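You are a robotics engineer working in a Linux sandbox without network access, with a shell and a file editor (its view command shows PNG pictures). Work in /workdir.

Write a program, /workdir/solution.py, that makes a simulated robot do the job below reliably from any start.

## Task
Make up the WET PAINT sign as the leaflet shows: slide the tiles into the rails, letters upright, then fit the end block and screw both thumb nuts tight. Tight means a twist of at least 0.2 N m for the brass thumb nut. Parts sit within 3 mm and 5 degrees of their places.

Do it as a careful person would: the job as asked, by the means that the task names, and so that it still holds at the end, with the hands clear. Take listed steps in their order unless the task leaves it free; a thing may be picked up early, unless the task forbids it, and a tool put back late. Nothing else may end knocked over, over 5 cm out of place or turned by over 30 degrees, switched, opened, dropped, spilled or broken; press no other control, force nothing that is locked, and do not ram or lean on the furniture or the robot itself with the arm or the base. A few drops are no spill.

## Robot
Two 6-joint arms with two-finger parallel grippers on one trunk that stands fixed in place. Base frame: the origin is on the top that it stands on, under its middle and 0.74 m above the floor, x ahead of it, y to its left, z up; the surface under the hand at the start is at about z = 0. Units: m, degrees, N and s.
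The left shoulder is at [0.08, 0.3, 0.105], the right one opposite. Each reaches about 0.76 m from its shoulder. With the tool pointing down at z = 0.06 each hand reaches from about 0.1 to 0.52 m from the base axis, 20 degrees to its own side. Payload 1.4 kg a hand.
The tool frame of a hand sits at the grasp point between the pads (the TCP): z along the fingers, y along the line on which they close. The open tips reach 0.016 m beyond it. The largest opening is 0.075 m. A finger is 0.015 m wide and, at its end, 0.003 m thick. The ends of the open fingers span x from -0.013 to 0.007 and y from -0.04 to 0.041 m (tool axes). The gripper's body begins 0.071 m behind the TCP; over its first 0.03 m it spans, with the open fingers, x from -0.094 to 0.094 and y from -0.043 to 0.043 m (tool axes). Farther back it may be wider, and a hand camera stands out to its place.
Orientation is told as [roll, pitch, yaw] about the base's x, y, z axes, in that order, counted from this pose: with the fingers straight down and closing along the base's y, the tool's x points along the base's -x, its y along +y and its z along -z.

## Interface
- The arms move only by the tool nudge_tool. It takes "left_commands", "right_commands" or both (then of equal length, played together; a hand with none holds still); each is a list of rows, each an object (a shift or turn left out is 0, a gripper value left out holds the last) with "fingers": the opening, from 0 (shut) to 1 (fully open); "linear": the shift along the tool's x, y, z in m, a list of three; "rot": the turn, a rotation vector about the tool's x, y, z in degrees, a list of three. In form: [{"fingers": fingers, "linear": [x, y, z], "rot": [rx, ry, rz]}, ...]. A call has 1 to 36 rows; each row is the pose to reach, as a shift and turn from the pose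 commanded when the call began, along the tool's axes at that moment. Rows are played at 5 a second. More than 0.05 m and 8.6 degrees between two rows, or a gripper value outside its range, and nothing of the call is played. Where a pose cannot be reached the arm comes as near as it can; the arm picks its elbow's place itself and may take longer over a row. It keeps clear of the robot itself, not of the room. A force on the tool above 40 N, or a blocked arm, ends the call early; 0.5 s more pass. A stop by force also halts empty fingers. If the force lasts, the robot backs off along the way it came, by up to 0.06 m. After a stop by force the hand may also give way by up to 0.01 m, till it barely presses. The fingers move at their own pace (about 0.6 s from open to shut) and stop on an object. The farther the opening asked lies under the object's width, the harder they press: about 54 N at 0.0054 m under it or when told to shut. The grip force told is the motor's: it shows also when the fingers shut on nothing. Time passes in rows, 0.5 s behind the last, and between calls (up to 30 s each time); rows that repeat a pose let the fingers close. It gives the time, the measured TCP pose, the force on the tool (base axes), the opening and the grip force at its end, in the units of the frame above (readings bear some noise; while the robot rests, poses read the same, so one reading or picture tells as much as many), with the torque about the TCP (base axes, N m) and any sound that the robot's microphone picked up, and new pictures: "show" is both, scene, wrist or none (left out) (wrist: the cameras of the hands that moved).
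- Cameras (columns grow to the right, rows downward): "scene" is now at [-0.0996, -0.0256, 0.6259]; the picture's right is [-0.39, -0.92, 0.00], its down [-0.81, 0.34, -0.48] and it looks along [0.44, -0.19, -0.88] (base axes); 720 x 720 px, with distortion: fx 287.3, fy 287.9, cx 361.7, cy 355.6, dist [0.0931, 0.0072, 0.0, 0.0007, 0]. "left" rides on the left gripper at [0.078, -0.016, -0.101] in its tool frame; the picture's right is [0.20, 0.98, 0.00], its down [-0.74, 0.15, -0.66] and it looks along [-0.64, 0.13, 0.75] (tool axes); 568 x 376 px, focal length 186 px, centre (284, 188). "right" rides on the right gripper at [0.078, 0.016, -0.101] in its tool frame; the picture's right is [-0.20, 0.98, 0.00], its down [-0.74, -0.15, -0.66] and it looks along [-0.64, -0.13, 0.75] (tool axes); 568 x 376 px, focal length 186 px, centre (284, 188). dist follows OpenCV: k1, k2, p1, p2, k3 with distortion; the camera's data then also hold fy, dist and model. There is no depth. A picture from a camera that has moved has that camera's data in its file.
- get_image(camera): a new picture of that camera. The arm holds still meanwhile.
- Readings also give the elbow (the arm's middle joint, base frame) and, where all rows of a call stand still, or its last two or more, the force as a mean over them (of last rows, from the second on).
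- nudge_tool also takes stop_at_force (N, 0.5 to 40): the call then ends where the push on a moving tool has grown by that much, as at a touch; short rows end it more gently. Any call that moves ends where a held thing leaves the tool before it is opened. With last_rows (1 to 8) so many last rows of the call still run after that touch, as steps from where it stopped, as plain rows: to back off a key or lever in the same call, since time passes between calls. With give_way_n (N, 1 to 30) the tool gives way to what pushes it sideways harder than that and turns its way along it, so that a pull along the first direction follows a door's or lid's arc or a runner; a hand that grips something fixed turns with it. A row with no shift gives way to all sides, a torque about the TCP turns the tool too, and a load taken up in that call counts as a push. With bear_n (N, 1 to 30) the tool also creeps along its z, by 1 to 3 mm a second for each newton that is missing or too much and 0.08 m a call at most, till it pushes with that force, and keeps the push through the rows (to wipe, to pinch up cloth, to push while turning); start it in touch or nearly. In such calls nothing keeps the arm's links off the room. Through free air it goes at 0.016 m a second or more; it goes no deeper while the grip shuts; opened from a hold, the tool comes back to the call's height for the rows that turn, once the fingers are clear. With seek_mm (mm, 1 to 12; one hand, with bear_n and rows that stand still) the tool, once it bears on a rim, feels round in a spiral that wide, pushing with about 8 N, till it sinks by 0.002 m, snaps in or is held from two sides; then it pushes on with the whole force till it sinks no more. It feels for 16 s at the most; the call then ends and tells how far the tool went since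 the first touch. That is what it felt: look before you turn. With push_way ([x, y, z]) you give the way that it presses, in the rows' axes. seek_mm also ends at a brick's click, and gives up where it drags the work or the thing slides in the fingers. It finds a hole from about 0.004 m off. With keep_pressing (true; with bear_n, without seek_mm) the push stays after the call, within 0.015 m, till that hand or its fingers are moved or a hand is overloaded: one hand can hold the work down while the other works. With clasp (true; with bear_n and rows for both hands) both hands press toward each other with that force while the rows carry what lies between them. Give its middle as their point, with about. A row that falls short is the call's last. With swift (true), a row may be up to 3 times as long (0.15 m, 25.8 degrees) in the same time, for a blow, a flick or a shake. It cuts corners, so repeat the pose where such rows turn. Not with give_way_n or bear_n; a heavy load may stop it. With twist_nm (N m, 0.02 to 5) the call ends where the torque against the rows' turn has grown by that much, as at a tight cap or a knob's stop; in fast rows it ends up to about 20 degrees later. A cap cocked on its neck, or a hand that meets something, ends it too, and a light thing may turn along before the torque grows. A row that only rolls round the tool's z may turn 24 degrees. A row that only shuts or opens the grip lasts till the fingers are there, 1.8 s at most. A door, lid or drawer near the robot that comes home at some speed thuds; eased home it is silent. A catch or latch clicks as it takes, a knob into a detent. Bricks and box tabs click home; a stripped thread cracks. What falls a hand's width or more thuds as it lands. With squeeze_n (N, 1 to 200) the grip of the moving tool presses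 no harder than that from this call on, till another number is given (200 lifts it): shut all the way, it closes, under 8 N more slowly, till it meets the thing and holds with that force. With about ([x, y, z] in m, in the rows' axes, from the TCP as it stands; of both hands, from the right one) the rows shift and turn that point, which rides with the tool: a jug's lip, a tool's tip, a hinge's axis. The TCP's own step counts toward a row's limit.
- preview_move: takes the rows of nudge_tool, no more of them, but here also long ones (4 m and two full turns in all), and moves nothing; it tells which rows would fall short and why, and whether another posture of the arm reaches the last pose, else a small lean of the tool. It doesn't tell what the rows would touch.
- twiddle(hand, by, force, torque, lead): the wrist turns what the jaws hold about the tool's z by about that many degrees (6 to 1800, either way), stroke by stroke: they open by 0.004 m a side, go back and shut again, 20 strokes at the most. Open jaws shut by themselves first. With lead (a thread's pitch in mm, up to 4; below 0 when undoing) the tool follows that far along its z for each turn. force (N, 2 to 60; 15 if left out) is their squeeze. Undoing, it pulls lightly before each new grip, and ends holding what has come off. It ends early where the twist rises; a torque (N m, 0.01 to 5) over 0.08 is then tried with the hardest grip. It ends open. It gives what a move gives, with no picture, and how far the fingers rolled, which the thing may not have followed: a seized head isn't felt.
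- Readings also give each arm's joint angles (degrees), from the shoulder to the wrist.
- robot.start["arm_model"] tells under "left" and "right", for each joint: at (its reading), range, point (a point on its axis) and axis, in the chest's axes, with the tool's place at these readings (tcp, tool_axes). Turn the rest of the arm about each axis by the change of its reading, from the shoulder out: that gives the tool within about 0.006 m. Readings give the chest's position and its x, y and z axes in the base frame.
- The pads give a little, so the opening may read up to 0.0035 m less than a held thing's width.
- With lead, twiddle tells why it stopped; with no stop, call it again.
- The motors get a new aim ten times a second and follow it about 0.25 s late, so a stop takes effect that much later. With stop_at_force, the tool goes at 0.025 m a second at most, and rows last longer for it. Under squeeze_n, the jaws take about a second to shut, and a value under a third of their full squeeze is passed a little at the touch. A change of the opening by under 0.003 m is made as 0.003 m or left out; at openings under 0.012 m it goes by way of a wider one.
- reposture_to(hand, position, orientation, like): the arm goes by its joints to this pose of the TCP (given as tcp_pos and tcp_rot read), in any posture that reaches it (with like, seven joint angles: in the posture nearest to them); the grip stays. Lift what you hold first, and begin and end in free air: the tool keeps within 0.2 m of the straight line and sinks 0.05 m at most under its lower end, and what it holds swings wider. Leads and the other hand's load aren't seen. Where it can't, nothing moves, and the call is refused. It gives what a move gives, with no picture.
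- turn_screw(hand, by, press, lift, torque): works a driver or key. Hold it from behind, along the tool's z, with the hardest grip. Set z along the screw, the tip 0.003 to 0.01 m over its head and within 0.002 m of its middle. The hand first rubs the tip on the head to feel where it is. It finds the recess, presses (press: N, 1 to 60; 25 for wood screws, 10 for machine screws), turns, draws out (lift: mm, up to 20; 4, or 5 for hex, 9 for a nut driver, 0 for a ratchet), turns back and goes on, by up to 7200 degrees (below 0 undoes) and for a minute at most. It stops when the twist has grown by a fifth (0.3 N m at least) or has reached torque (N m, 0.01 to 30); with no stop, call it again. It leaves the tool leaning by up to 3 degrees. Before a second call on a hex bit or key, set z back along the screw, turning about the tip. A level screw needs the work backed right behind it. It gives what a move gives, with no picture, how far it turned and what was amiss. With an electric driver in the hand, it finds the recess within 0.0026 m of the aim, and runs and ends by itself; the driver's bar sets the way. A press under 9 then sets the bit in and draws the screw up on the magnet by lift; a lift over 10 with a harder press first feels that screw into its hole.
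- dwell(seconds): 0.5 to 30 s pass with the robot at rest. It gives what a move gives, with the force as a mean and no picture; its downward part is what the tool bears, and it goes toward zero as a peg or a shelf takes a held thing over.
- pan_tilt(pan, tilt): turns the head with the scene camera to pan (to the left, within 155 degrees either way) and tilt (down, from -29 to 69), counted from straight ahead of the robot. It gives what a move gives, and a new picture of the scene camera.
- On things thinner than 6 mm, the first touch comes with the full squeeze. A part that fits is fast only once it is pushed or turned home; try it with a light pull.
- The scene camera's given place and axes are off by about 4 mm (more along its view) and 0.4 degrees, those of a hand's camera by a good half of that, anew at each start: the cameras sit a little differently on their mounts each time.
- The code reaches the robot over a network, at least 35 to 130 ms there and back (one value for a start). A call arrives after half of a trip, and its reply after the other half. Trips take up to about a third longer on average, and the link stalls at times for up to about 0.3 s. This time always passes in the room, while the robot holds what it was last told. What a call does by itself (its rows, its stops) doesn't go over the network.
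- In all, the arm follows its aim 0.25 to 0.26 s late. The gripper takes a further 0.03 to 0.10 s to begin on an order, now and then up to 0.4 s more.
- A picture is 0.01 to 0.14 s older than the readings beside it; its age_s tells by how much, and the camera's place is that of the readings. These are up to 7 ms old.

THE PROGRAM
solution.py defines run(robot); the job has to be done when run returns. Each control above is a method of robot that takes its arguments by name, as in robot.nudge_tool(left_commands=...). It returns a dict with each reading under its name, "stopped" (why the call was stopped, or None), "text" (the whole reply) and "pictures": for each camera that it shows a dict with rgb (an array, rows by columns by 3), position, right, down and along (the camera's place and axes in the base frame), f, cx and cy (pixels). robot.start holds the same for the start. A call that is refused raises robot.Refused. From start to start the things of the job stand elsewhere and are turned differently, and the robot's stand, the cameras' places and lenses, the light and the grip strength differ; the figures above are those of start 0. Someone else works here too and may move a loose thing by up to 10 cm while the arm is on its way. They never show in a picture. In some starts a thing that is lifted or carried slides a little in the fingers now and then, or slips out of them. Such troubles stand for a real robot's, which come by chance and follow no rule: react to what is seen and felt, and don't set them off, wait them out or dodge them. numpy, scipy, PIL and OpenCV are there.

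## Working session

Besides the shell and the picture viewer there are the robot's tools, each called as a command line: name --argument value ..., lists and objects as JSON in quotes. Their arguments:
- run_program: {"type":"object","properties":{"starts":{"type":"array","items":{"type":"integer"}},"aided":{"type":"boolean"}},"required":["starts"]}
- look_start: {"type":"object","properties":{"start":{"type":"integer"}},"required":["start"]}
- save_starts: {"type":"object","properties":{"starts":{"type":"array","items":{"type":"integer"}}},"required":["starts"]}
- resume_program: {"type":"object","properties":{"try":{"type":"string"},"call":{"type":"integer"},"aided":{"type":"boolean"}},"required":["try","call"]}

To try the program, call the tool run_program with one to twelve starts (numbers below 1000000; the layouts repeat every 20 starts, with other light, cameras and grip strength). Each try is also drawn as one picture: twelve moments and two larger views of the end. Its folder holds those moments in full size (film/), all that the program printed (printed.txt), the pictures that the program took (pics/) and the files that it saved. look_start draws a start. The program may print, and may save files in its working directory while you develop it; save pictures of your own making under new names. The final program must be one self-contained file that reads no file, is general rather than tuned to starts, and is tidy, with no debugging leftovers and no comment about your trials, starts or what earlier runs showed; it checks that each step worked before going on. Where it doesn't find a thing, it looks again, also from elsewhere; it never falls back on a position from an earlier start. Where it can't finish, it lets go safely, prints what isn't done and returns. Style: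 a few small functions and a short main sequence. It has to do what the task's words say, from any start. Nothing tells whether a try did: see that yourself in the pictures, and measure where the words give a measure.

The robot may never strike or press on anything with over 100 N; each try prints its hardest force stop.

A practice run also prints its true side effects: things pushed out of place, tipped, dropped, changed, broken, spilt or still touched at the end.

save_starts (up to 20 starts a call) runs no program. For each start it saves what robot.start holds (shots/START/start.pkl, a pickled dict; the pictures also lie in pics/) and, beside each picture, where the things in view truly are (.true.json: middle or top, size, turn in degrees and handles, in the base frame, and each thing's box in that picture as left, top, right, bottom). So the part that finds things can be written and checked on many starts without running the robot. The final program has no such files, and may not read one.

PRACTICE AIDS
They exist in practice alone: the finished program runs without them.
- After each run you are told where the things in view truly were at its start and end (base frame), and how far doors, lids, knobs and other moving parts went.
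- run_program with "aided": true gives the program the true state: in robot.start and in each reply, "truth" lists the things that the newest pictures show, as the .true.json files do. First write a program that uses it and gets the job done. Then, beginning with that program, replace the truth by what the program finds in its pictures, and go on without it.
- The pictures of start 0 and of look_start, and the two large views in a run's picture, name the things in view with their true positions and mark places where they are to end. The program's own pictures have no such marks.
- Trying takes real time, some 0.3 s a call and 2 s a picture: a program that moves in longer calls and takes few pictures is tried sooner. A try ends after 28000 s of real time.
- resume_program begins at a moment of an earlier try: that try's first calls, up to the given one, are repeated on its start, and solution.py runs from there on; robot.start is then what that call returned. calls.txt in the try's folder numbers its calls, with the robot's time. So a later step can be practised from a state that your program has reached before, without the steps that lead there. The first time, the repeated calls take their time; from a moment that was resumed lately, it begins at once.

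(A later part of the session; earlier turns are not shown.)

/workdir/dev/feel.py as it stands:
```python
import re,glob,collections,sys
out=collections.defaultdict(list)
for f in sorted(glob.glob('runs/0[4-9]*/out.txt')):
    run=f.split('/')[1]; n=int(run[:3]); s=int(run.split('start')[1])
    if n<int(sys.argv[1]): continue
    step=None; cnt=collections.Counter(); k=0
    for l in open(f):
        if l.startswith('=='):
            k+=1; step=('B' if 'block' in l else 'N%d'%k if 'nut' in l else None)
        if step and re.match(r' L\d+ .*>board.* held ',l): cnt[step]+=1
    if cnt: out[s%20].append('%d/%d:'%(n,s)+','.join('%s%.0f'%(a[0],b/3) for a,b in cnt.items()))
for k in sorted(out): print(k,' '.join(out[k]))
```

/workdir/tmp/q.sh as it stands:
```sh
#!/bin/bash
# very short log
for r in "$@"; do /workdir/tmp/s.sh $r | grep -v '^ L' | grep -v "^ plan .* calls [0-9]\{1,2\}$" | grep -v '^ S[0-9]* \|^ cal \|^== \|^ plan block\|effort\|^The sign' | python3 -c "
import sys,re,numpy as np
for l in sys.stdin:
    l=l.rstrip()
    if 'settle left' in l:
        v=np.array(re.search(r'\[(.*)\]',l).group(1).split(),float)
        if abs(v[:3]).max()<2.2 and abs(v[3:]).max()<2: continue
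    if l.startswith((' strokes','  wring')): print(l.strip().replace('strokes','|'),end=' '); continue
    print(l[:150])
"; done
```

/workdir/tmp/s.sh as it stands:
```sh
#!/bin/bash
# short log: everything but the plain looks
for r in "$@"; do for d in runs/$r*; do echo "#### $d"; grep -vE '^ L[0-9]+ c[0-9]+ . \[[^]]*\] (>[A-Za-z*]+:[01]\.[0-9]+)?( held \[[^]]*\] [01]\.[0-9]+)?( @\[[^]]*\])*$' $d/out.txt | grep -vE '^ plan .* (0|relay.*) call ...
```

run_program --starts '[760,761,762,763,764,765,766,767,768,769]'

```text
start 760: the program ran to its end; ended at 1537 s after 807 calls; force stops 0; side effects: none; picture: runs/076_start760/film.png
truly, at the start (base frame, m): railed sign board middle [0.305, -0.224, 0.019], turned 41.0 degrees; diamond tile middle [0.434, 0.081, 0.011], turned -88.0 degrees; letter w tile middle [0.465, -0.526, 0.011], turned -97.0 degrees; letter e tile middle [0.345, 0.169, 0.011], turned -88.0 degrees; letter t tile middle [0.262, 0.076, 0.011], turned -88.0 degrees; diamond tile middle [0.371, -0.59, 0.011], turned -97.0 degrees; letter p tile middle [0.259, 0.166, 0.011], turned -88.0 degrees; letter a tile middle [0.457, -0.6, 0.011], turned -97.0 degrees; letter i tile middle [0.431, 0.171, 0.011], turned -88.0 degrees; letter n tile middle [0.348, 0.079, 0.011], turned -88.0 degrees; letter t tile middle [0.38, -0.516, 0.011], turned -97.0 degrees; end block middle [0.392, -0.67, 0.01], turned -97.0 degrees; brass thumb nut middle [0.106, -0.461, 0.007], turned -152.0 degrees; brass thumb nut middle [0.257, -0.564, 0.011], turned -47.0 degrees; tile tray middle [0.346, 0.124, 0.007], turned -88.0 degrees; end block tray middle [0.371, -0.593, 0.007], turned -97.0 degrees
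truly, at the end (base frame, m): railed sign board middle [0.306, -0.223, 0.019], turned 41.0 degrees; diamond tile middle [0.215, -0.254, 0.021], turned 41.0 degrees; letter w tile middle [0.248, -0.225, 0.021], turned 41.0 degrees; letter e tile middle [0.282, -0.197, 0.021], turned 41.0 degrees; letter t tile middle [0.315, -0.168, 0.021], turned 41.0 degrees; diamond tile middle [0.348, -0.139, 0.021], turned 41.0 degrees; letter p tile middle [0.262, -0.308, 0.021], turned 41.0 degrees; letter a tile middle [0.295, -0.28, 0.021], turned 41.0 degrees; letter i tile middle [0.329, -0.251, 0.021], turned 41.0 degrees; letter n tile middle [0.362, -0.223, 0.021], turned 41.0 degrees; letter t tile middle [0.396, -0.194, 0.021], turned 41.0 degrees; end block middle [0.409, -0.134, 0.02], turned -139.0 degrees; brass thumb nut middle [0.458, -0.19, 0.033], turned 30.0 degrees; brass thumb nut middle [0.361, -0.078, 0.033], turned -66.0 degrees; end block tray middle [0.371, -0.593, 0.007], turned -97.0 degrees; orange t-shirt middle [0.297, -0.84, 0.035], its own corners (two of the hem, then the upper outer ends) [[0.216, -0.835, 0.002], [0.292, -0.817, 0.001], [0.313, -0.938, 0.001], [0.236, -0.767, 0.003]], the middle of its top edge [0.389, -0.893, 0.002], 17% lying open

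start 761: the program ran to its end; ended at 1720 s after 911 calls; force stops 0; side effects: none; picture: runs/076_start761/film.png
truly, at the start (base frame, m): railed sign board middle [0.308, -0.21, 0.019], turned 116.0 degrees; diamond tile middle [0.452, 0.074, 0.011], turned -91.0 degrees; letter w tile middle [0.451, -0.458, 0.011], turned -90.0 degrees; letter e tile middle [0.368, 0.166, 0.011], turned -91.0 degrees; letter t tile middle [0.28, 0.077, 0.011], turned -91.0 degrees; diamond tile middle [0.365, -0.534, 0.011], turned -90.0 degrees; letter p tile middle [0.282, 0.167, 0.011], turned -91.0 degrees; letter a tile middle [0.451, -0.533, 0.011], turned -90.0 degrees; letter i tile middle [0.454, 0.164, 0.011], turned -91.0 degrees; letter n tile middle [0.366, 0.076, 0.011], turned -91.0 degrees; letter t tile middle [0.365, -0.459, 0.011], turned -90.0 degrees; end block middle [0.395, -0.611, 0.01], turned -90.0 degrees; brass thumb nut middle [0.299, -0.514, 0.011], turned -6.0 degrees; brass thumb nut middle [0.123, -0.431, 0.007], turned 46.0 degrees; end block tray middle [0.365, -0.537, 0.007], turned -90.0 degrees; tile tray middle [0.367, 0.121, 0.007], turned -91.0 degrees
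truly, at the end (base frame, m): railed sign board middle [0.308, -0.209, 0.019], turned 116.0 degrees; diamond tile middle [0.315, -0.305, 0.021], turned 116.0 degrees; letter w tile middle [0.296, -0.265, 0.021], turned 116.0 degrees; letter e tile middle [0.276, -0.226, 0.021], turned 116.0 degrees; letter t tile middle [0.256, -0.187, 0.021], turned 116.0 degrees; diamond tile middle [0.237, -0.147, 0.021], turned 116.0 degrees; letter p tile middle [0.38, -0.273, 0.021], turned 116.0 degrees; letter a tile middle [0.36, -0.234, 0.021], turned 116.0 degrees; letter i tile middle [0.341, -0.194, 0.021], turned 116.0 degrees; letter n tile middle [0.322, -0.155, 0.021], turned 116.0 degrees; letter t tile middle [0.302, -0.115, 0.021], turned 116.0 degrees; end block middle [0.248, -0.087, 0.02], turned -64.0 degrees; brass thumb nut middle [0.181, -0.119, 0.033], turned -76.0 degrees; brass thumb nut middle [0.314, -0.054, 0.033], turned 82.0 degrees; end block tray middle [0.365, -0.537, 0.007], turned -90.0 degrees; orange t-shirt middle [0.297, -0.84, 0.035], its own corners (two of the hem, then the upper outer ends) [[0.216, -0.835, 0.002], [0.292, -0.817, 0.001], [0.313, -0.938, 0.001], [0.236, -0.767, 0.003]], the middle of its top edge [0.389, -0.893, 0.002], 17% lying open

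start 762: the program ran to its end; ended at 1609 s after 1018 calls; force stops 0; side effects: none; picture: runs/076_start762/film.png
truly, at the start (base frame, m): railed sign board middle [0.362, -0.144, 0.019], turned -104.0 degrees; diamond tile middle [0.45, 0.154, 0.011], turned -95.0 degrees; letter w tile middle [0.396, -0.449, 0.011], turned -76.0 degrees; letter e tile middle [0.371, 0.251, 0.011], turned -95.0 degrees; letter t tile middle [0.278, 0.169, 0.011], turned -95.0 degrees; diamond tile middle [0.331, -0.543, 0.011], turned -76.0 degrees; letter p tile middle [0.286, 0.258, 0.011], turned -95.0 degrees; letter a tile middle [0.414, -0.521, 0.011], turned -76.0 degrees; letter i tile middle [0.457, 0.244, 0.011], turned -95.0 degrees; letter n tile middle [0.364, 0.162, 0.011], turned -95.0 degrees; letter t tile middle [0.312, -0.47, 0.011], turned -76.0 degrees; end block middle [0.379, -0.61, 0.01], turned -76.0 degrees; brass thumb nut middle [0.27, -0.362, 0.007], turned -42.0 degrees; brass thumb nut middle [0.144, -0.313, 0.007], turned -163.0 degrees; tile tray middle [0.368, 0.206, 0.007], turned -95.0 degrees; end block tray middle [0.332, -0.546, 0.007], turned -76.0 degrees
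truly, at the end (base frame, m): railed sign board middle [0.363, -0.144, 0.019], turned -104.0 degrees; diamond tile middle [0.377, -0.237, 0.021], turned -104.0 degrees; letter w tile middle [0.409, -0.109, 0.021], turned -104.0 degrees; letter e tile middle [0.398, -0.151, 0.021], turned -104.0 degrees; letter t tile middle [0.308, -0.22, 0.021], turned -104.0 degrees; diamond tile middle [0.419, -0.066, 0.021], turned -104.0 degrees; letter p tile middle [0.349, -0.049, 0.021], turned -104.0 degrees; letter a tile middle [0.339, -0.092, 0.021], turned -104.0 degrees; letter i tile middle [0.328, -0.134, 0.021], turned -104.0 degrees; letter n tile middle [0.318, -0.177, 0.021], turned -104.0 degrees; letter t tile middle [0.388, -0.194, 0.021], turned -104.0 degrees; end block middle [0.331, -0.276, 0.02], turned -104.0 degrees; brass thumb nut middle [0.403, -0.294, 0.033], turned 5.0 degrees; brass thumb nut middle [0.259, -0.259, 0.033], turned -39.0 degrees; end block tray middle [0.332, -0.546, 0.007], turned -76.0 degrees; orange t-shirt middle [0.297, -0.79, 0.035], its own corners (two of the hem, then the upper outer ends) [[0.216, -0.785, 0.002], [0.292, -0.767, 0.001], [0.313, -0.888, 0.001], [0.236, -0.717, 0.003]], the middle of its top edge [0.389, -0.843, 0.002], 17% lying open

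start 763: the program ran to its end; ended at 1893 s after 1261 calls; force stops 0; side effects: none; picture: runs/076_start763/film.png
truly, at the start (base frame, m): railed sign board middle [0.3, 0.074, 0.019], turned -148.0 degrees; diamond tile middle [0.424, 0.416, 0.011], turned -88.0 degrees; letter w tile middle [0.46, -0.195, 0.011], turned -81.0 degrees; letter e tile middle [0.335, 0.503, 0.011], turned -88.0 degrees; letter t tile middle [0.252, 0.411, 0.011], turned -88.0 degrees; diamond tile middle [0.387, -0.282, 0.011], turned -81.0 degrees; letter p tile middle [0.249, 0.501, 0.011], turned -88.0 degrees; letter a tile middle [0.472, -0.269, 0.011], turned -81.0 degrees; letter i tile middle [0.421, 0.506, 0.011], turned -88.0 degrees; letter n tile middle [0.338, 0.413, 0.011], turned -88.0 degrees; letter t tile middle [0.375, -0.208, 0.011], turned -81.0 degrees; end block middle [0.428, -0.354, 0.01], turned -81.0 degrees; brass thumb nut middle [0.253, -0.116, 0.007], turned 81.0 degrees; brass thumb nut middle [0.069, -0.171, 0.007], turned -136.0 degrees; end block tray middle [0.387, -0.285, 0.007], turned -81.0 degrees; tile tray middle [0.336, 0.458, 0.007], turned -88.0 degrees
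truly, at the end (base frame, m): railed sign board middle [0.3, 0.081, 0.019], turned -151.0 degrees; diamond tile middle [0.242, 0.007, 0.021], turned -151.0 degrees; letter w tile middle [0.357, 0.072, 0.021], turned -151.0 degrees; letter e tile middle [0.318, 0.05, 0.021], turned -151.0 degrees; letter t tile middle [0.206, 0.07, 0.021], turned -151.0 degrees; diamond tile middle [0.395, 0.093, 0.021], turned -151.0 degrees; letter p tile middle [0.36, 0.156, 0.021], turned -151.0 degrees; letter a tile middle [0.322, 0.134, 0.021], turned -151.0 degrees; letter i tile middle [0.283, 0.112, 0.021], turned -151.0 degrees; letter n tile middle [0.245, 0.091, 0.021], turned -151.0 degrees; letter t tile middle [0.28, 0.029, 0.021], turned -151.0 degrees; end block middle [0.181, 0.014, 0.02], turned 29.0 degrees; brass thumb nut middle [0.217, -0.05, 0.033], turned 82.0 degrees; brass thumb nut middle [0.145, 0.079, 0.033], turned -138.0 degrees; orange t-shirt middle [0.297, -0.54, 0.035], its own corners (two of the hem, then the upper outer ends) [[0.216, -0.535, 0.002], [0.292, -0.517, 0.001], [0.313, -0.638, 0.001], [0.236, -0.467, 0.003]], the middle of its top edge [0.389, -0.593, 0.002], 17% lying open; tile tray middle [0.336, 0.458, 0.007], turned -88.0 degrees

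start 764: the program ran to its end; ended at 1888 s after 1069 calls; force stops 0; side effects: none; picture: runs/076_start764/film.png
truly, at the start (base frame, m): railed sign board middle [0.393, -0.105, 0.019], turned 87.0 degrees; diamond tile middle [0.418, 0.169, 0.011], turned -85.0 degrees; letter w tile middle [0.438, -0.38, 0.011], turned -89.0 degrees; letter e tile middle [0.325, 0.252, 0.011], turned -85.0 degrees; letter t tile middle [0.247, 0.155, 0.011], turned -85.0 degrees; diamond tile middle [0.354, -0.457, 0.011], turned -89.0 degrees; letter p tile middle [0.239, 0.244, 0.011], turned -85.0 degrees; letter a tile middle [0.44, -0.455, 0.011], turned -89.0 degrees; letter i tile middle [0.411, 0.259, 0.011], turned -85.0 degrees; letter n tile middle [0.333, 0.162, 0.011], turned -85.0 degrees; letter t tile middle [0.352, -0.382, 0.011], turned -89.0 degrees; end block middle [0.386, -0.533, 0.01], turned -89.0 degrees; brass thumb nut middle [0.247, -0.275, 0.007], turned -129.0 degrees; tile tray middle [0.329, 0.207, 0.007], turned -85.0 degrees; end block tray middle [0.354, -0.46, 0.007], turned -89.0 degrees; wet paint sign leaflet middle [0.623, -0.082, 0.133], turned -90.0 degrees
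truly, at the end (base frame, m): railed sign board middle [0.392, -0.101, 0.019], turned 88.0 degrees; diamond tile middle [0.352, -0.189, 0.021], turned 88.0 degrees; letter w tile middle [0.354, -0.145, 0.021], turned 88.0 degrees; letter e tile middle [0.356, -0.101, 0.021], turned 88.0 degrees; letter t tile middle [0.358, -0.057, 0.021], turned 88.0 degrees; diamond tile middle [0.36, -0.013, 0.021], turned 88.0 degrees; letter p tile middle [0.424, -0.192, 0.021], turned 88.0 degrees; letter a tile middle [0.426, -0.148, 0.021], turned 88.0 degrees; letter i tile middle [0.428, -0.104, 0.021], turned 88.0 degrees; letter n tile middle [0.43, -0.06, 0.021], turned 88.0 degrees; letter t tile middle [0.431, -0.016, 0.021], turned 88.0 degrees; end block middle [0.397, 0.034, 0.02], turned -92.0 degrees; brass thumb nut middle [0.324, 0.038, 0.033], turned -11.0 degrees; brass thumb nut middle [0.471, 0.032, 0.033], turned -86.0 degrees; orange t-shirt middle [0.297, -0.74, 0.035], its own corners (two of the hem, then the upper outer ends) [[0.216, -0.735, 0.002], [0.292, -0.717, 0.001], [0.313, -0.838, 0.001], [0.236, -0.667, 0.003]], the middle of its top edge [0.389, -0.793, 0.002], 17% lying open; end block tray middle [0.354, -0.46, 0.007], turned -89.0 degrees

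start 765: the program ran to its end; ended at 1543 s after 826 calls; force stops 0; side effects: none; picture: runs/076_start765/film.png
truly, at the start (base frame, m): railed sign board middle [0.32, -0.156, 0.019], turned -94.0 degrees; diamond tile middle [0.423, 0.16, 0.011], turned -88.0 degrees; letter w tile middle [0.469, -0.461, 0.011], turned -87.0 degrees; letter e tile middle [0.334, 0.247, 0.011], turned -88.0 degrees; letter t tile middle [0.251, 0.153, 0.011], turned -88.0 degrees; diamond tile middle [0.387, -0.54, 0.011], turned -87.0 degrees; letter p tile middle [0.248, 0.243, 0.011], turned -88.0 degrees; letter a tile middle [0.473, -0.535, 0.011], turned -87.0 degrees; letter i tile middle [0.419, 0.25, 0.011], turned -88.0 degrees; letter n tile middle [0.337, 0.157, 0.011], turned -88.0 degrees; letter t tile middle [0.383, -0.465, 0.011], turned -87.0 degrees; end block middle [0.42, -0.615, 0.01], turned -87.0 degrees; brass thumb nut middle [0.302, -0.492, 0.011], turned 51.0 degrees; brass thumb nut middle [0.307, -0.357, 0.007], turned -93.0 degrees; tile tray middle [0.335, 0.202, 0.007], turned -88.0 degrees; end block tray middle [0.387, -0.543, 0.007], turned -87.0 degrees
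truly, at the end (base frame, m): railed sign board middle [0.322, -0.157, 0.019], turned -93.0 degrees; diamond tile middle [0.353, -0.246, 0.021], turned -93.0 degrees; letter w tile middle [0.36, -0.114, 0.021], turned -93.0 degrees; letter e tile middle [0.358, -0.158, 0.021], turned -93.0 degrees; letter t tile middle [0.282, -0.242, 0.021], turned -93.0 degrees; diamond tile middle [0.363, -0.07, 0.021], turned -93.0 degrees; letter p tile middle [0.291, -0.066, 0.021], turned -93.0 degrees; letter a tile middle [0.289, -0.11, 0.021], turned -93.0 degrees; letter i tile middle [0.286, -0.154, 0.021], turned -93.0 degrees; letter n tile middle [0.284, -0.198, 0.021], turned -93.0 degrees; letter t tile middle [0.356, -0.202, 0.021], turned -93.0 degrees; end block middle [0.315, -0.294, 0.02], turned -93.0 degrees; brass thumb nut middle [0.241, -0.289, 0.033], turned 103.0 degrees; brass thumb nut middle [0.388, -0.297, 0.033], turned -125.0 degrees; orange t-shirt middle [0.297, -0.79, 0.035], its own corners (two of the hem, then the upper outer ends) [[0.216, -0.785, 0.002], [0.292, -0.767, 0.001], [0.313, -0.888, 0.001], [0.236, -0.717, 0.003]], the middle of its top edge [0.389, -0.843, 0.002], 17% lying open; end block tray middle [0.387, -0.543, 0.007], turned -87.0 degrees

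start 766: the program ran to its end; ended at 1584 s after 852 calls; force stops 0; side effects: none; picture: runs/076_start766/film.png
truly, at the start (base frame, m): railed sign board middle [0.333, -0.097, 0.019], turned -81.0 degrees; diamond tile middle [0.449, 0.19, 0.011], turned -100.0 degrees; letter w tile middle [0.484, -0.4, 0.011], turned -89.0 degrees; letter e tile middle [0.38, 0.294, 0.011], turned -100.0 degrees; letter t tile middle [0.28, 0.221, 0.011], turned -100.0 degrees; diamond tile middle [0.399, -0.477, 0.011], turned -89.0 degrees; letter p tile middle [0.296, 0.309, 0.011], turned -100.0 degrees; letter a tile middle [0.485, -0.475, 0.011], turned -89.0 degrees; letter i tile middle [0.465, 0.279, 0.011], turned -100.0 degrees; letter n tile middle [0.364, 0.205, 0.011], turned -100.0 degrees; letter t tile middle [0.398, -0.402, 0.011], turned -89.0 degrees; end block middle [0.431, -0.553, 0.01], turned -89.0 degrees; brass thumb nut middle [0.233, -0.313, 0.007], turned 47.0 degrees; brass thumb nut middle [0.286, -0.418, 0.011], turned 158.0 degrees; tile tray middle [0.372, 0.25, 0.007], turned -100.0 degrees; end block tray middle [0.399, -0.48, 0.007], turned -89.0 degrees
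truly, at the end (base frame, m): railed sign board middle [0.333, -0.097, 0.019], turned -81.0 degrees; diamond tile middle [0.383, -0.177, 0.021], turned -81.0 degrees; letter w tile middle [0.362, -0.047, 0.021], turned -81.0 degrees; letter e tile middle [0.369, -0.09, 0.021], turned -81.0 degrees; letter t tile middle [0.312, -0.189, 0.021], turned -81.0 degrees; diamond tile middle [0.355, -0.003, 0.021], turned -81.0 degrees; letter p tile middle [0.284, -0.015, 0.021], turned -81.0 degrees; letter a tile middle [0.291, -0.058, 0.021], turned -81.0 degrees; letter i tile middle [0.298, -0.102, 0.021], turned -81.0 degrees; letter n tile middle [0.305, -0.145, 0.021], turned -81.0 degrees; letter t tile middle [0.376, -0.134, 0.021], turned -81.0 degrees; end block middle [0.355, -0.231, 0.02], turned -81.0 degrees; brass thumb nut middle [0.428, -0.22, 0.033], turned 114.0 degrees; brass thumb nut middle [0.282, -0.243, 0.033], turned -146.0 degrees; orange t-shirt middle [0.297, -0.74, 0.035], its own corners (two of the hem, then the upper outer ends) [[0.216, -0.735, 0.002], [0.292, -0.717, 0.001], [0.313, -0.838, 0.001], [0.236, -0.667, 0.003]], the middle of its top edge [0.389, -0.793, 0.002], 17% lying open; end block tray middle [0.399, -0.48, 0.007], turned -89.0 degrees

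start 767: the program ran to its end; ended at 1702 s after 990 calls; force stops 0; side effects: none; picture: runs/076_start767/film.png
truly, at the start (base frame, m): railed sign board middle [0.253, -0.006, 0.019], turned -161.0 degrees; diamond tile middle [0.35, 0.264, 0.011], turned -94.0 degrees; letter w tile middle [0.378, -0.375, 0.011], turned -95.0 degrees; letter e tile middle [0.27, 0.359, 0.011], turned -94.0 degrees; letter t tile middle [0.179, 0.275, 0.011], turned -94.0 degrees; diamond tile middle [0.286, -0.442, 0.011], turned -95.0 degrees; letter p tile middle [0.184, 0.365, 0.011], turned -94.0 degrees; letter a tile middle [0.371, -0.449, 0.011], turned -95.0 degrees; letter i tile middle [0.356, 0.354, 0.011], turned -94.0 degrees; letter n tile middle [0.264, 0.27, 0.011], turned -94.0 degrees; letter t tile middle [0.293, -0.367, 0.011], turned -95.0 degrees; end block middle [0.309, -0.521, 0.01], turned -95.0 degrees; brass thumb nut middle [0.206, -0.232, 0.007], turned -95.0 degrees; tile tray middle [0.267, 0.314, 0.007], turned -94.0 degrees; wet paint sign leaflet middle [0.554, -0.183, 0.133], turned -91.0 degrees; end block tray middle [0.286, -0.445, 0.007], turned -95.0 degrees
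truly, at the end (base frame, m): railed sign board middle [0.253, -0.008, 0.019], turned -161.0 degrees; diamond tile middle [0.349, -0.013, 0.021], turned -161.0 degrees; letter w tile middle [0.307, -0.027, 0.021], turned -161.0 degrees; letter e tile middle [0.266, -0.041, 0.021], turned -161.0 degrees; letter t tile middle [0.224, -0.055, 0.021], turned -161.0 degrees; diamond tile middle [0.182, -0.07, 0.021], turned -161.0 degrees; letter p tile middle [0.325, 0.056, 0.021], turned -161.0 degrees; letter a tile middle [0.284, 0.041, 0.021], turned -161.0 degrees; letter i tile middle [0.242, 0.027, 0.021], turned -161.0 degrees; letter n tile middle [0.201, 0.012, 0.021], turned -161.0 degrees; letter t tile middle [0.159, -0.002, 0.021], turned -161.0 degrees; end block middle [0.124, -0.052, 0.02], turned 19.0 degrees; brass thumb nut middle [0.1, 0.018, 0.033], turned -73.0 degrees; brass thumb nut middle [0.148, -0.122, 0.033], turned -104.0 degrees; orange t-shirt middle [0.247, -0.69, 0.035], its own corners (two of the hem, then the upper outer ends) [[0.166, -0.685, 0.002], [0.242, -0.667, 0.001], [0.263, -0.788, 0.001], [0.186, -0.617, 0.003]], the middle of its top edge [0.339, -0.743, 0.002], 17% lying open; end block tray middle [0.286, -0.445, 0.007], turned -95.0 degrees

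start 768: the program ran to its end; ended at 1598 s after 851 calls; force stops 0; side effects: none; picture: runs/076_start768/film.png
truly, at the start (base frame, m): railed sign board middle [0.262, -0.098, 0.019], turned 174.0 degrees; diamond tile middle [0.426, 0.102, 0.011], turned -93.0 degrees; letter w tile middle [0.401, -0.38, 0.011], turned -86.0 degrees; letter e tile middle [0.344, 0.196, 0.011], turned -93.0 degrees; letter t tile middle [0.254, 0.11, 0.011], turned -93.0 degrees; diamond tile middle [0.32, -0.461, 0.011], turned -86.0 degrees; letter p tile middle [0.258, 0.2, 0.011], turned -93.0 degrees; letter a tile middle [0.406, -0.455, 0.011], turned -86.0 degrees; letter i tile middle [0.43, 0.192, 0.011], turned -93.0 degrees; letter n tile middle [0.34, 0.106, 0.011], turned -93.0 degrees; letter t tile middle [0.315, -0.386, 0.011], turned -86.0 degrees; end block middle [0.355, -0.536, 0.01], turned -86.0 degrees; brass thumb nut middle [0.211, -0.399, 0.011], turned 118.0 degrees; brass thumb nut middle [0.23, -0.47, 0.011], turned 94.0 degrees; end block tray middle [0.32, -0.464, 0.007], turned -86.0 degrees; tile tray middle [0.342, 0.151, 0.007], turned -93.0 degrees
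truly, at the end (base frame, m): railed sign board middle [0.261, -0.1, 0.019], turned 175.0 degrees; diamond tile middle [0.347, -0.143, 0.021], turned 175.0 degrees; letter w tile middle [0.303, -0.139, 0.021], turned 175.0 degrees; letter e tile middle [0.259, -0.136, 0.021], turned 175.0 degrees; letter t tile middle [0.215, -0.132, 0.021], turned 175.0 degrees; diamond tile middle [0.171, -0.127, 0.021], turned 175.0 degrees; letter p tile middle [0.353, -0.072, 0.021], turned 175.0 degrees; letter a tile middle [0.309, -0.068, 0.021], turned 175.0 degrees; letter i tile middle [0.265, -0.064, 0.021], turned 175.0 degrees; letter n tile middle [0.221, -0.06, 0.021], turned 175.0 degrees; letter t tile middle [0.178, -0.056, 0.021], turned 175.0 degrees; end block middle [0.125, -0.087, 0.02], turned -5.0 degrees; brass thumb nut middle [0.119, -0.161, 0.033], turned -170.0 degrees; brass thumb nut middle [0.132, -0.014, 0.033], turned -154.0 degrees; end block tray middle [0.32, -0.464, 0.007], turned -86.0 degrees; orange t-shirt middle [0.297, -0.74, 0.035], its own corners (two of the hem, then the upper outer ends) [[0.216, -0.735, 0.002], [0.292, -0.717, 0.001], [0.313, -0.838, 0.001], [0.236, -0.667, 0.003]], the middle of its top edge [0.389, -0.793, 0.002], 17% lying open

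start 769: the program ran to its end; ended at 1992 s after 1014 calls; force stops 0; side effects: none; picture: runs/076_start769/film.png
truly, at the start (base frame, m): railed sign board middle [0.279, 0.121, 0.019], turned -5.0 degrees; diamond tile middle [0.437, 0.405, 0.011], turned -81.0 degrees; letter w tile middle [0.465, -0.187, 0.011], turned -85.0 degrees; letter e tile middle [0.338, 0.481, 0.011], turned -81.0 degrees; letter t tile middle [0.267, 0.379, 0.011], turned -81.0 degrees; diamond tile middle [0.386, -0.269, 0.011], turned -85.0 degrees; letter p tile middle [0.253, 0.467, 0.011], turned -81.0 degrees; letter a tile middle [0.471, -0.262, 0.011], turned -85.0 degrees; letter i tile middle [0.423, 0.494, 0.011], turned -81.0 degrees; letter n tile middle [0.352, 0.392, 0.011], turned -81.0 degrees; letter t tile middle [0.38, -0.194, 0.011], turned -85.0 degrees; end block middle [0.421, -0.343, 0.01], turned -85.0 degrees; brass thumb nut middle [0.267, -0.191, 0.011], turned -125.0 degrees; brass thumb nut middle [0.12, -0.132, 0.007], turned -35.0 degrees; end block tray middle [0.386, -0.272, 0.007], turned -85.0 degrees; tile tray middle [0.345, 0.436, 0.007], turned -81.0 degrees
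truly, at the end (base frame, m): railed sign board middle [0.278, 0.122, 0.019], turned -4.0 degrees; diamond tile middle [0.192, 0.164, 0.021], turned -4.0 degrees; letter w tile middle [0.236, 0.161, 0.021], turned -4.0 degrees; letter e tile middle [0.28, 0.157, 0.021], turned -4.0 degrees; letter t tile middle [0.362, 0.079, 0.021], turned -4.0 degrees; diamond tile middle [0.368, 0.15, 0.021], turned -4.0 degrees; letter p tile middle [0.187, 0.093, 0.021], turned -4.0 degrees; letter a tile middle [0.231, 0.089, 0.021], turned -4.0 degrees; letter i tile middle [0.274, 0.086, 0.021], turned -4.0 degrees; letter n tile middle [0.318, 0.082, 0.021], turned -4.0 degrees; letter t tile middle [0.324, 0.154, 0.021], turned -4.0 degrees; end block middle [0.414, 0.111, 0.02], turned -5.0 degrees; brass thumb nut middle [0.42, 0.185, 0.033], turned 21.0 degrees; brass thumb nut middle [0.409, 0.037, 0.033], turned -17.0 degrees; orange t-shirt middle [0.297, -0.54, 0.035], its own corners (two of the hem, then the upper outer ends) [[0.216, -0.535, 0.002], [0.292, -0.517, 0.001], [0.313, -0.638, 0.001], [0.236, -0.467, 0.003]], the middle of its top edge [0.389, -0.593, 0.002], 17% lying open; tile tray middle [0.345, 0.436, 0.007], turned -81.0 degrees
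```

```bash
cd /workdir && tmp/q.sh 076 | grep -v "HOLES.*in 2" | cut -c1-170; python3 dev/feel.py 76 | cut -d' ' -f2 | tr '\n' ' '; python3 dev/t_leaf.py 076
```

```text
#### runs/076_start760
tile 3 of *WET*: the E has been moved
| right lean 0 [  90. -108.] wring 0.41/0.07 wring 0.45/0.07 | right lean 0 [  75. -123.] wring 0.44/0.10 wring 0.53/0.10 END t=1537 calls 807 real 1089
#### runs/076_start761
   !! call 131 ['stopped in row 6 (left hand): the held thing left the tool; the commanded pose is now the measured one']
tile 3 of *WET*: a part slipped out of the left hand
| right lean 0 [  30. -168.] wring 0.38/0.08 wring 0.39/0.08    !! call 703 ['stopped in row 15 (right hand): the held thing left the tool; the commanded pose is now the 
a thumb nut: a part slipped out of the right hand
a thumb nut: the nut is not where it was
| right lean 8 [  30. -168.] wring 0.33/0.08 wring 0.45/0.08 END t=1720 calls 911 real 1206
#### runs/076_start762
   settle left [-2.2 -1.4  0.4 -0.   0.2 -0.5] 4
| right lean 0 [195.  -3.] wring 0.42/0.07 wring 0.43/0.07  plan nut [ 141. -315.    0.] right turn 150 lean 24 op 42 3 calls 175
| right lean 0 [210.  12.] wring 0.49/0.10 wring 0.45/0.10 END t=1609 calls 1018 real 1154
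#### runs/076_start763
| right lean 0 [300. 102.] wring 0.46/0.08 wring 0.39/0.08  plan nut [  75. -177.    0.] right turn -120 lean 8 op 75 relay [ 280. -120.] -150 calls 260
   !! call 857 ["right hand out of reach, : row 36 (row 36: the robot's body; short by 0.008 m and 0.0 degrees)"]
   settle left [ 2.5  1.6 -4.8  0.   0.  -0. ] 5
   settle left [ 1.7 -0.1 -3.6  0.1  0.2 -0.1] 12
   settle left [-0.1  0.3 -4.9 -0.   0.1 -0.2] 12
   settle left [  0.    0.1 -11.2   0.1   0.1   0. ] 5
   settle left [ 0.6  0.3 -4.3  0.2  0.1  0. ] 12
   settle left [-0.2 -0.1 -4.1 -0.   0.2  0.1] 12
   settle left [ -0.1  -0.  -10.6   0.1   0.    0.1] 5
   settle left [ 0.8 -0.2 -4.4 -0.1 -0.   0.1] 12
   settle left [ 0.7  0.4 -4.5  0.1 -0.   0.1] 12
   settle left [  0.1  -0.2 -11.    0.1  -0.    0.1] 5
a thumb nut: the nut does not catch
| left lean 8 [180. -18.] wring 0.34/0.10 wring 0.52/0.10 END t=1893 calls 1261 real 1367
#### runs/076_start764
   settle left [ 1.4  0.3 -2.7  0.  -0.2 -0. ] 3
| left lean 0 [315. 117.] wring 0.43/0.06 wring 0.44/0.06 | left lean 16 [300. 180.]    settle left [ 1.4 -0.7  2.8 -0.2 -0.2 -0.1] 4
wring 0.46/0.06 wring 0.49/0.06 END t=1888 calls 1069 real 1230
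#### runs/076_start765
a thumb nut: the nut is not where it was
| right lean 0 [180. -18.] wring 0.32/0.06 wring 0.41/0.06 | right lean 0 [180. -18.] wring 0.42/0.06 wring 0.44/0.06 END t=1543 calls 826 real 1147
#### runs/076_start766
   settle left [-0.1 -0.1 -2.6 -0.1  0.1  0.1] 3
| right lean 0 [195.  -3.] wring 0.44/0.07 wring 0.47/0.07 | right lean 0 [180. -18.] wring 0.46/0.05 wring 0.36/0.05 END t=1584 calls 852 real 1137
#### runs/076_start767
| right lean 8 [330. 132.] wring 0.41/0.08 wring 0.35/0.08 | left lean 8 [195.  75.] wring 0.41/0.08 wring 0.41/0.08 END t=1702 calls 990 real 1228
#### runs/076_start768
tile 2 of PAINT: the A is not where it was
| left lean 8 [195.  -3.] wring 0.42/0.08 wring 0.43/0.08 | right lean 8 [   0. -198.] wring 0.47/0.09 wring 0.51/0.09 END t=1598 calls 851 real 1104
#### runs/076_start769
   settle left [-1.   2.  -2.5  0.4  0.2 -0. ] 4
   settle left [-0.3  0.8 -3.3  0.1  0.   0. ] 4
tile 3 of PAINT: the I sits badly in the hand
| left lean 0 [  75. -123.] wring 0.41/0.07 wring 0.44/0.07 | left lean 0 [  75. -123.] wring 0.46/0.11 wring 0.51/0.11 END t=1992 calls 1014 real 1288
76/760:B1,N1,N1 76/761:B1,N1,N1 76/762:B1,N1,N1 76/763:B1,N1,N6 76/764:B1,N1,N1 76/765:B1,N1,N1 76/766:B1,N1,N1 76/767:B1,N1,N1 76/768:B1,N1,N1 76/769:B1,N1,N1 076 760*:1.00(0,0) 761*:1.00(0,0) 762:1.00(0,0) 763*:0.98(0,0) 764:1.00(0,0) 765*:1.00(0,0) 766:1.00(0,0) 767:1.00(0,0) 768*:1.00(0,0) 769*:1.00(0,0)
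```

```bash
cd /workdir && ls && cat mk.sh && ./mk.sh && wc -l solution.py && diff solution.py tmp/final_v10.py && echo same; awk 'length>120' solution.py | head
```

```text
__pycache__
build.sh
dev
mk.sh
pics
runs
shots
solution.py
src
src_v1
src_v10
src_v2
src_v3
src_v4
src_v5
src_v6
src_v7
src_v8
src_v9
src_wip1
src_wip2
start0
tmp
#!/bin/bash
cd /workdir; ./build.sh a_geometry.py b_parts.py c_vision.py d_find.py e_arm.py f_plan.py g_steps.py "$@"; python3 -m py_compile solution.py && wc -l solution.py
1662 solution.py
1662 solution.py
same
```

```bash
cd /workdir && cat runs/076_start763/out.txt | tail -120
```

```text
 L79 c454 r [ 0.5 -0.1 -0.2 -0.  -0.1 -0.3] >board:0.86 held [ 1.4  0.2  0.   0.  -0.   0. ] 1.00 @[136.5  74.1  49.9  -0.6] @[136.5  74.1  49.9  -0.6]
 L80 c456 r [ 0.3 -0.2  0.3 -0.   0.   0. ] >board:0.86 held [ 0.5 -0.  -0.   0.  -0.   0. ] 1.00 @[135.7  74.   43.1  -0.4] @[135.7  74.   43.1  -0.4]
 L81 c463 r [-0.7  0.6 -0.2  0.  -0.   0.2] >board:0.87 held [-0.4  0.2 -0.   0.  -0.   0. ] 1.00 @[136.2  73.4  39.6   0.2] @[136.2  73.4  39.6   0.2]
   settle left [ 1.  -0.3  0.9  0.1 -0.  -0.1] 12
   settle left [ 0.4  0.1  0.5  0.1 -0.  -0.1] 5
 L82 c482 r [-0.1 -0.2 -0.7  0.1  0.1 -0.1]  held [-1.3 -0.8 -0.   0.  -0.   0. ] 0.68 @[136.2  74.1  31.2 -69.8] @[136.2  74.1  31.2 -69.8]
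 strokes right lean 0 [300. 102.]
 L83 c490 r [ 0.1 -0.3 -0.1  0.1  0.1 -0.3] >board:0.89 @[136.6  74.5  31.7   0. ]
   stroke twist 0.11
 L84 c498 r [-0.3 -0.1  0.2 -0.1 -0.   0.1] >board:0.88 @[136.5  74.6  31.2   0. ]
   stroke twist 0.03
 L85 c505 r [ 0.2  0.3 -0.1  0.   0.  -0. ] >board:0.88 @[136.4  74.7  30.9  -0.1]
   stroke twist 0.08
 L86 c512 r [-0.4  0.2  0.  -0.  -0.   0.1] >board:0.87 @[136.5  74.6  30.2   0. ]
   stroke twist 0.05
 L87 c519 r [ 0.2  0.6  0.1  0.2 -0.  -0. ] >board:0.88 @[136.6  74.6  29.5   0. ]
   stroke twist 0.07
 L88 c526 r [-0.2  0.1  0.  -0.1 -0.1  0.2] >board:0.88 @[136.5  74.6  29.1   0.1]
   stroke twist 0.09
 L89 c534 r [ 0.5 -0.7  0.1  0.   0.1 -0.2] >board:0.87 @[136.3  74.6  28.6  -0. ]
   stroke twist 0.11
 L90 c541 r [-0.7  0.5 -0.3 -0.  -0.1  0.2] >board:0.88 @[136.5  74.5  27.9   0. ]
   stroke twist 0.09
 L91 c548 r [ 0.4 -0.   0.5  0.2  0.  -0.1] >board:0.87 @[136.5  74.4  27.4   0. ]
   stroke twist 0.08
 L92 c555 r [ 0.5 -0.1 -0.5 -0.   0.  -0.1] >board:0.89 @[136.5  74.6  27.    0. ]
   stroke twist 0.08
 L93 c563 r [-0.  -0.3  0.1  0.   0.  -0. ] >board:0.88 @[136.5  74.6  26.5  -0. ]
   stroke twist -0.07
  wring 0.46/0.08
 L94 c583 r [-0.6 -0.1 -0.2 -0.1  0.1  0.1] >board:0.88 @[136.5  74.7  26.1   0.2]
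   stroke twist 0.08
  wring 0.39/0.08
 L95 c596 r [-0.2  0.7  0.2  0.1 -0.1  0.2] >nut:0.91 @[136.6  74.5  25.6   0.1]
== a thumb nut t=1060 call [596]
 plan nut [  75. -177.    0.] right turn -120 lean 8 op 75 relay [ 280. -120.] -150 calls 260
   !! call 857 ["right hand out of reach, : row 36 (row 36: the robot's body; short by 0.008 m and 0.0 degrees)"]
 L96 c858 r [-0.3  0.6 -0.4  0.   0.1 -0. ] >nut:1.00
 L97 c860 r [ 0.4 -0.3  0.5  0.1 -0.  -0.1] >nut:0.86
 L98 c871 r [ 0.2  0.4  0.7  0.  -0.1  0.2]  held [-0.6 -0.4 -0.1 -0.   0.  -0. ] 0.59
 plan nut [ 280. -118.    0.] left turn 180 lean 0 op 42 0 calls 8
 L99 c886 l [0.2 1.6 0.4 0.1 0.  0.1] >nut:0.75
 L100 c888 l [ 0.1 -0.4  0.5 -0.1  0.   0. ] >nut:1.00
 L101 c904 l [-0.7  1.2 -0.1 -0.1  0.  -0. ] >board:0.88 held [ 0.9 -1.6  0.   0.   0.   0. ] 1.00 @[136.4 -75.1  49.3   0.1] @[136.4 -75.1  49.3   0.1]
 L102 c906 l [-0.3 -0.3  0.2 -0.   0.1  0. ] >board:0.88 held [-0.6 -0.2  0.   0.   0.   0. ] 0.97 @[136.6 -73.9  41.9  -0.1] @[136.6 -73.9  41.9  -0.1]
   settle left [ 0.1  0.1 -1.4  0.  -0.1  0. ] 12
 L103 c919 l [ 0.7  0.1 -0.  -0.  -0.   0.1] >board:0.88 held [ 0.6  0.5  0.   0.  -0.   0. ] 1.00 @[136.5 -74.3  40.9   0.1] @[136.5 -74.3  40.9   0.1]
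   settle left [ 0.3 -0.  -1.8  0.1 -0.1  0. ] 5
 L104 c937 l [-1.4 -0.5  0.3  0.1  0.1 -0.1]  held [-2.9  0.8 -0.1  0.   0.  -0. ] 0.59 @[137.9 -76.8  35.  -69.2] @[137.9 -76.8  35.  -69.2]
 L105 c941 l [ 1.1 -1.3 -0.5 -0.1 -0.2  0.1] >board:0.89 held [ 2.4 -1.   0.  -0.  -0.  -0. ] 1.00 @[139.3 -70.5  48.9   0.1] @[139.3 -70.5  48.9   0.1]
 L106 c943 l [-0.5 -0.1 -0.1  0.1 -0.  -0.2] >board:0.88 held [ 2.4 -1.3  0.  -0.  -0.  -0. ] 0.55 @[141.  -73.   40.1  -0.2] @[141.  -73.   40.1  -0.2]
   settle left [ 0.9  0.9 -0.  -0.   0.1 -0. ] 12
 L107 c956 l [-0.4 -0.9 -0.1 -0.3  0.2 -0. ] >board:0.88 held [0.2 0.6 0.  0.  0.  0. ] 0.84 @[140.9 -73.5  39.5   0. ] @[140.9 -73.5  39.5   0. ]
   settle left [ 1.8  1.7  0.2  0.   0.  -0.2] 12
   settle left [ 2.5  1.6 -4.8  0.   0.  -0. ] 5
 L108 c975 l [0.2 1.  0.4 0.3 0.1 0.1]  held [-2.8  1.4 -0.1  0.   0.  -0. ] 0.69 @[139.2 -78.6  37.8 -69.1] @[139.2 -78.6  37.8 -69.1]
 L109 c979 l [-0.  -2.5 -2.4 -0.6 -0.4  0. ] >board:0.87 held [ 2.4 -1.5 -0.  -0.   0.  -0. ] 0.88 @[141.  -73.9  38.3  -0.3] @[141.  -73.9  38.3  -0.3]
 L110 c981 l [ 0.8 -0.4  1.8  0.3  0.2 -0.1] >board:0.88 held [ 0.2 -0.1  0.   0.   0.  -0. ] 0.80 @[141.2 -73.8  37.9  -0.2] @[141.2 -73.8  37.9  -0.2]
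   settle left [ 1.7 -0.1 -3.6  0.1  0.2 -0.1] 12
 L111 c994 l [0.2 0.3 0.8 0.1 0.2 0.3] >board:0.89 held [ 0.4 -0.   0.   0.   0.   0. ] 0.69 @[137.2 -73.5  44.    0.9] @[137.2 -73.5  44.    0.9]
   settle left [-0.1  0.3 -4.9 -0.   0.1 -0.2] 12
   settle left [  0.    0.1 -11.2   0.1   0.1   0. ] 5
 L112 c1013 l [-0.1  1.   0.4  0.2 -0.2 -0.1]  held [-2.7  1.2 -0.1  0.   0.   0. ] 0.85 @[138.8 -75.2  44.3 -69. ] @[138.8 -75.2  44.3 -69. ]
 L113 c1017 l [ 0.3  0.8 -1.   0.1 -0.  -0.3] >board:0.88 held [ 2.5 -0.9  0.  -0.   0.  -0. ] 0.87 @[138.4 -74.9  48.3  -0.4] @[138.4 -74.9  48.3  -0.4]
 L114 c1019 l [-0.3  0.1  0.1  0.   0.  -0. ] >board:0.87 held [ 0.1 -0.3  0.   0.   0.  -0. ] 0.84 @[138.1 -75.5  44.3  -0.4] @[138.1 -75.5  44.3  -0.4]
   settle left [ 0.6  0.3 -4.3  0.2  0.1  0. ] 12
 L115 c1032 l [-0.2 -0.3 -0.1 -0.2  0.1  0.1] >board:0.89 held [-0.4  0.2  0.   0.   0.   0. ] 0.77 @[137.4 -75.2  43.8   0.1] @[137.4 -75.2  43.8   0.1]
   settle left [-0.2 -0.1 -4.1 -0.   0.2  0.1] 12
   settle left [ -0.1  -0.  -10.6   0.1   0.    0.1] 5
 L116 c1051 l [-0.4 -0.   0.8  0.1 -0.1  0. ]  held [-2.2  2.  -0.1  0.   0.   0. ] 0.81 @[139.2 -75.9  44.1 -69.5] @[139.2 -75.9  44.1 -69.5]
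 L117 c1055 l [ 1.3  1.1 -0.9  0.  -0.1  0. ] >board:0.89 held [ 2.4 -1.6  0.  -0.  -0.   0. ] 0.90 @[136.9 -71.4  49.6  -0. ] @[136.9 -71.4  49.6  -0. ]
 L118 c1057 l [-0.7 -0.4  0.3  0.  -0.  -0.1] >board:0.89 held [0.4 0.1 0.  0.  0.  0. ] 0.86 @[137.6 -73.1  44.2   0. ] @[137.6 -73.1  44.2   0. ]
   settle left [ 0.8 -0.2 -4.4 -0.1 -0.   0.1] 12
 L119 c1070 l [-0.2 -0.   0.1 -0.2  0.2  0.1] >board:0.89 held [ 0.1 -0.4  0.   0.   0.   0. ] 0.81 @[137.6 -72.9  44.1   0. ] @[137.6 -72.9  44.1   0. ]
   settle left [ 0.7  0.4 -4.5  0.1 -0.   0.1] 12
   settle left [  0.1  -0.2 -11.    0.1  -0.    0.1] 5
 L120 c1089 l [-0.4 -0.4  0.4  0.2 -0.1 -0.1]  held [-2.2  0.7 -0.   0.   0.   0. ] 0.87 @[139.6 -76.1  44.2 -69.4] @[139.6 -76.1  44.2 -69.4]
a thumb nut: the nut does not catch
 L121 c1094 l [ 1.2  0.5 -1.   0.3 -0.   0. ]  held [ 1.2 -0.6  0.  -0.  -0.  -0. ] 0.52
 S122 board[301, 74, 0]:0.89 tray:0.97 tray:0.63 nut[280, -115, 0]:0.71
 plan nut [ 280. -115.   -0.] left turn 180 lean 0 op 42 0 calls 6
 L123 c1115 l [-1.1  0.3  1.5  0.  -0.1  0. ] 
 LIES 124 nut  [ 281. -116.    1.] yaw -150 tilt 1 sup 0.71
 plan nut [ 281. -116.    1.] left turn 180 lean 0 op 42 0 calls 6
 L125 c1123 l [-0.4  0.1 -0.6  0.1  0.2  0. ] >nut:0.71
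 L126 c1125 l [-0.  -0.5  0.7 -0.1 -0.1 -0.1] >nut:0.96
 L127 c1135 l [-0.2  1.   0.5 -0.1  0.   0.1] >board:0.89 held [-1.6 -2.7 -0.  -0.  -0.  -0. ] 1.00 @[133.5 -70.2  49.3   0.1] @[133.5 -70.2  49.3   0.1]
 L128 c1137 l [ 0.   0.  -0.1  0.   0.1  0. ] >board:0.89 held [ 0.3 -0.4 -0.  -0.  -0.   0. ] 0.96 @[136.  -75.4  40.7  -0.2] @[136.  -75.4  40.7  -0.2]
 L129 c1139 l [-0.1 -0.4 -0.  -0.  -0.   0. ] >board:0.89 held [-0.2  0.  -0.   0.  -0.  -0. ] 0.96 @[136.4 -74.2  39.2   0.2] @[136.4 -74.2  39.2   0.2]
 L130 c1143 l [-0.5 -0.5  0.6  0.   0.   0. ]  held [-2.3  0.8 -0.1  0.  -0.  -0. ] 1.00 @[137.1 -75.3  32.5 -69.1] @[137.1 -75.3  32.5 -69.1]
 strokes left lean 8 [180. -18.]
 L131 c1150 l [ 0.5 -0.  -0.6 -0.1 -0.1 -0. ] >board:0.88 @[137.  -74.1  32.2   0.1]
   stroke twist 0.08
 L132 c1158 l [ 0.1 -0.4  0.  -0.1  0.  -0.1] >board:0.83 @[137.  -74.1  31.5  -0. ]
   stroke twist 0.11
 L133 c1166 l [-0.4 -0.2 -0.2  0.1 -0.1 -0.1] >board:0.82 @[136.9 -74.1  30.9  -0.1]
   stroke twist 0.07
 L134 c1173 l [ 0.9 -0.4  0.1 -0.  -0.   0.2] >board:0.85 @[137.  -74.2  30.4   0.2]
   stroke twist 0.1
 L135 c1181 l [-0.1 -0.2 -0.2 -0.1  0.  -0. ] >board:0.83 @[137.3 -74.1  30.    0.2]
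   stroke twist 0.08
 L136 c1189 l [-0.2  0.2 -0.1  0.1  0.1 -0. ] >board:0.84 @[137.  -74.2  29.2   0. ]
   stroke twist 0.1
 L137 c1197 l [-0.2 -0.3  0.1 -0.  -0.1 -0.1] >board:0.80 @[137.1 -74.2  28.9   0.1]
   stroke twist 0.06
 L138 c1205 l [ 0.3  0.4 -0.1  0.  -0.   0.1] >board:0.82 @[137.  -74.2  28.2   0. ]
   stroke twist 0.12
 L139 c1212 l [-0.   0.2  0.   0.   0.   0. ] >board:0.83 @[137.  -74.1  27.6   0.1]
   stroke twist 0.14
 L140 c1220 l [-0.2 -0.3  0.1 -0.1  0.   0. ] >board:0.84 @[137.  -74.1  27.2  -0. ]
   stroke twist 0.06
 L141 c1228 l [-0.1 -0.1 -0.2 -0.  -0.1 -0.1] >board:0.85 @[137.1 -74.1  26.6   0.1]
   stroke twist 0.01
  wring 0.34/0.10
 L142 c1243 l [0.4 0.7 0.2 0.  0.  0.1] >board:0.83 @[136.9 -74.2  26.   -0. ]
   stroke twist -0.15
  wring 0.52/0.10
 L143 c1254 l [-0.1  0.3  0.2 -0.  -0.   0.1] >nut:0.96 @[136.8 -74.3  26.1   0. ]
The sign is made up.
END t=1893 calls 1261 real 1367
```

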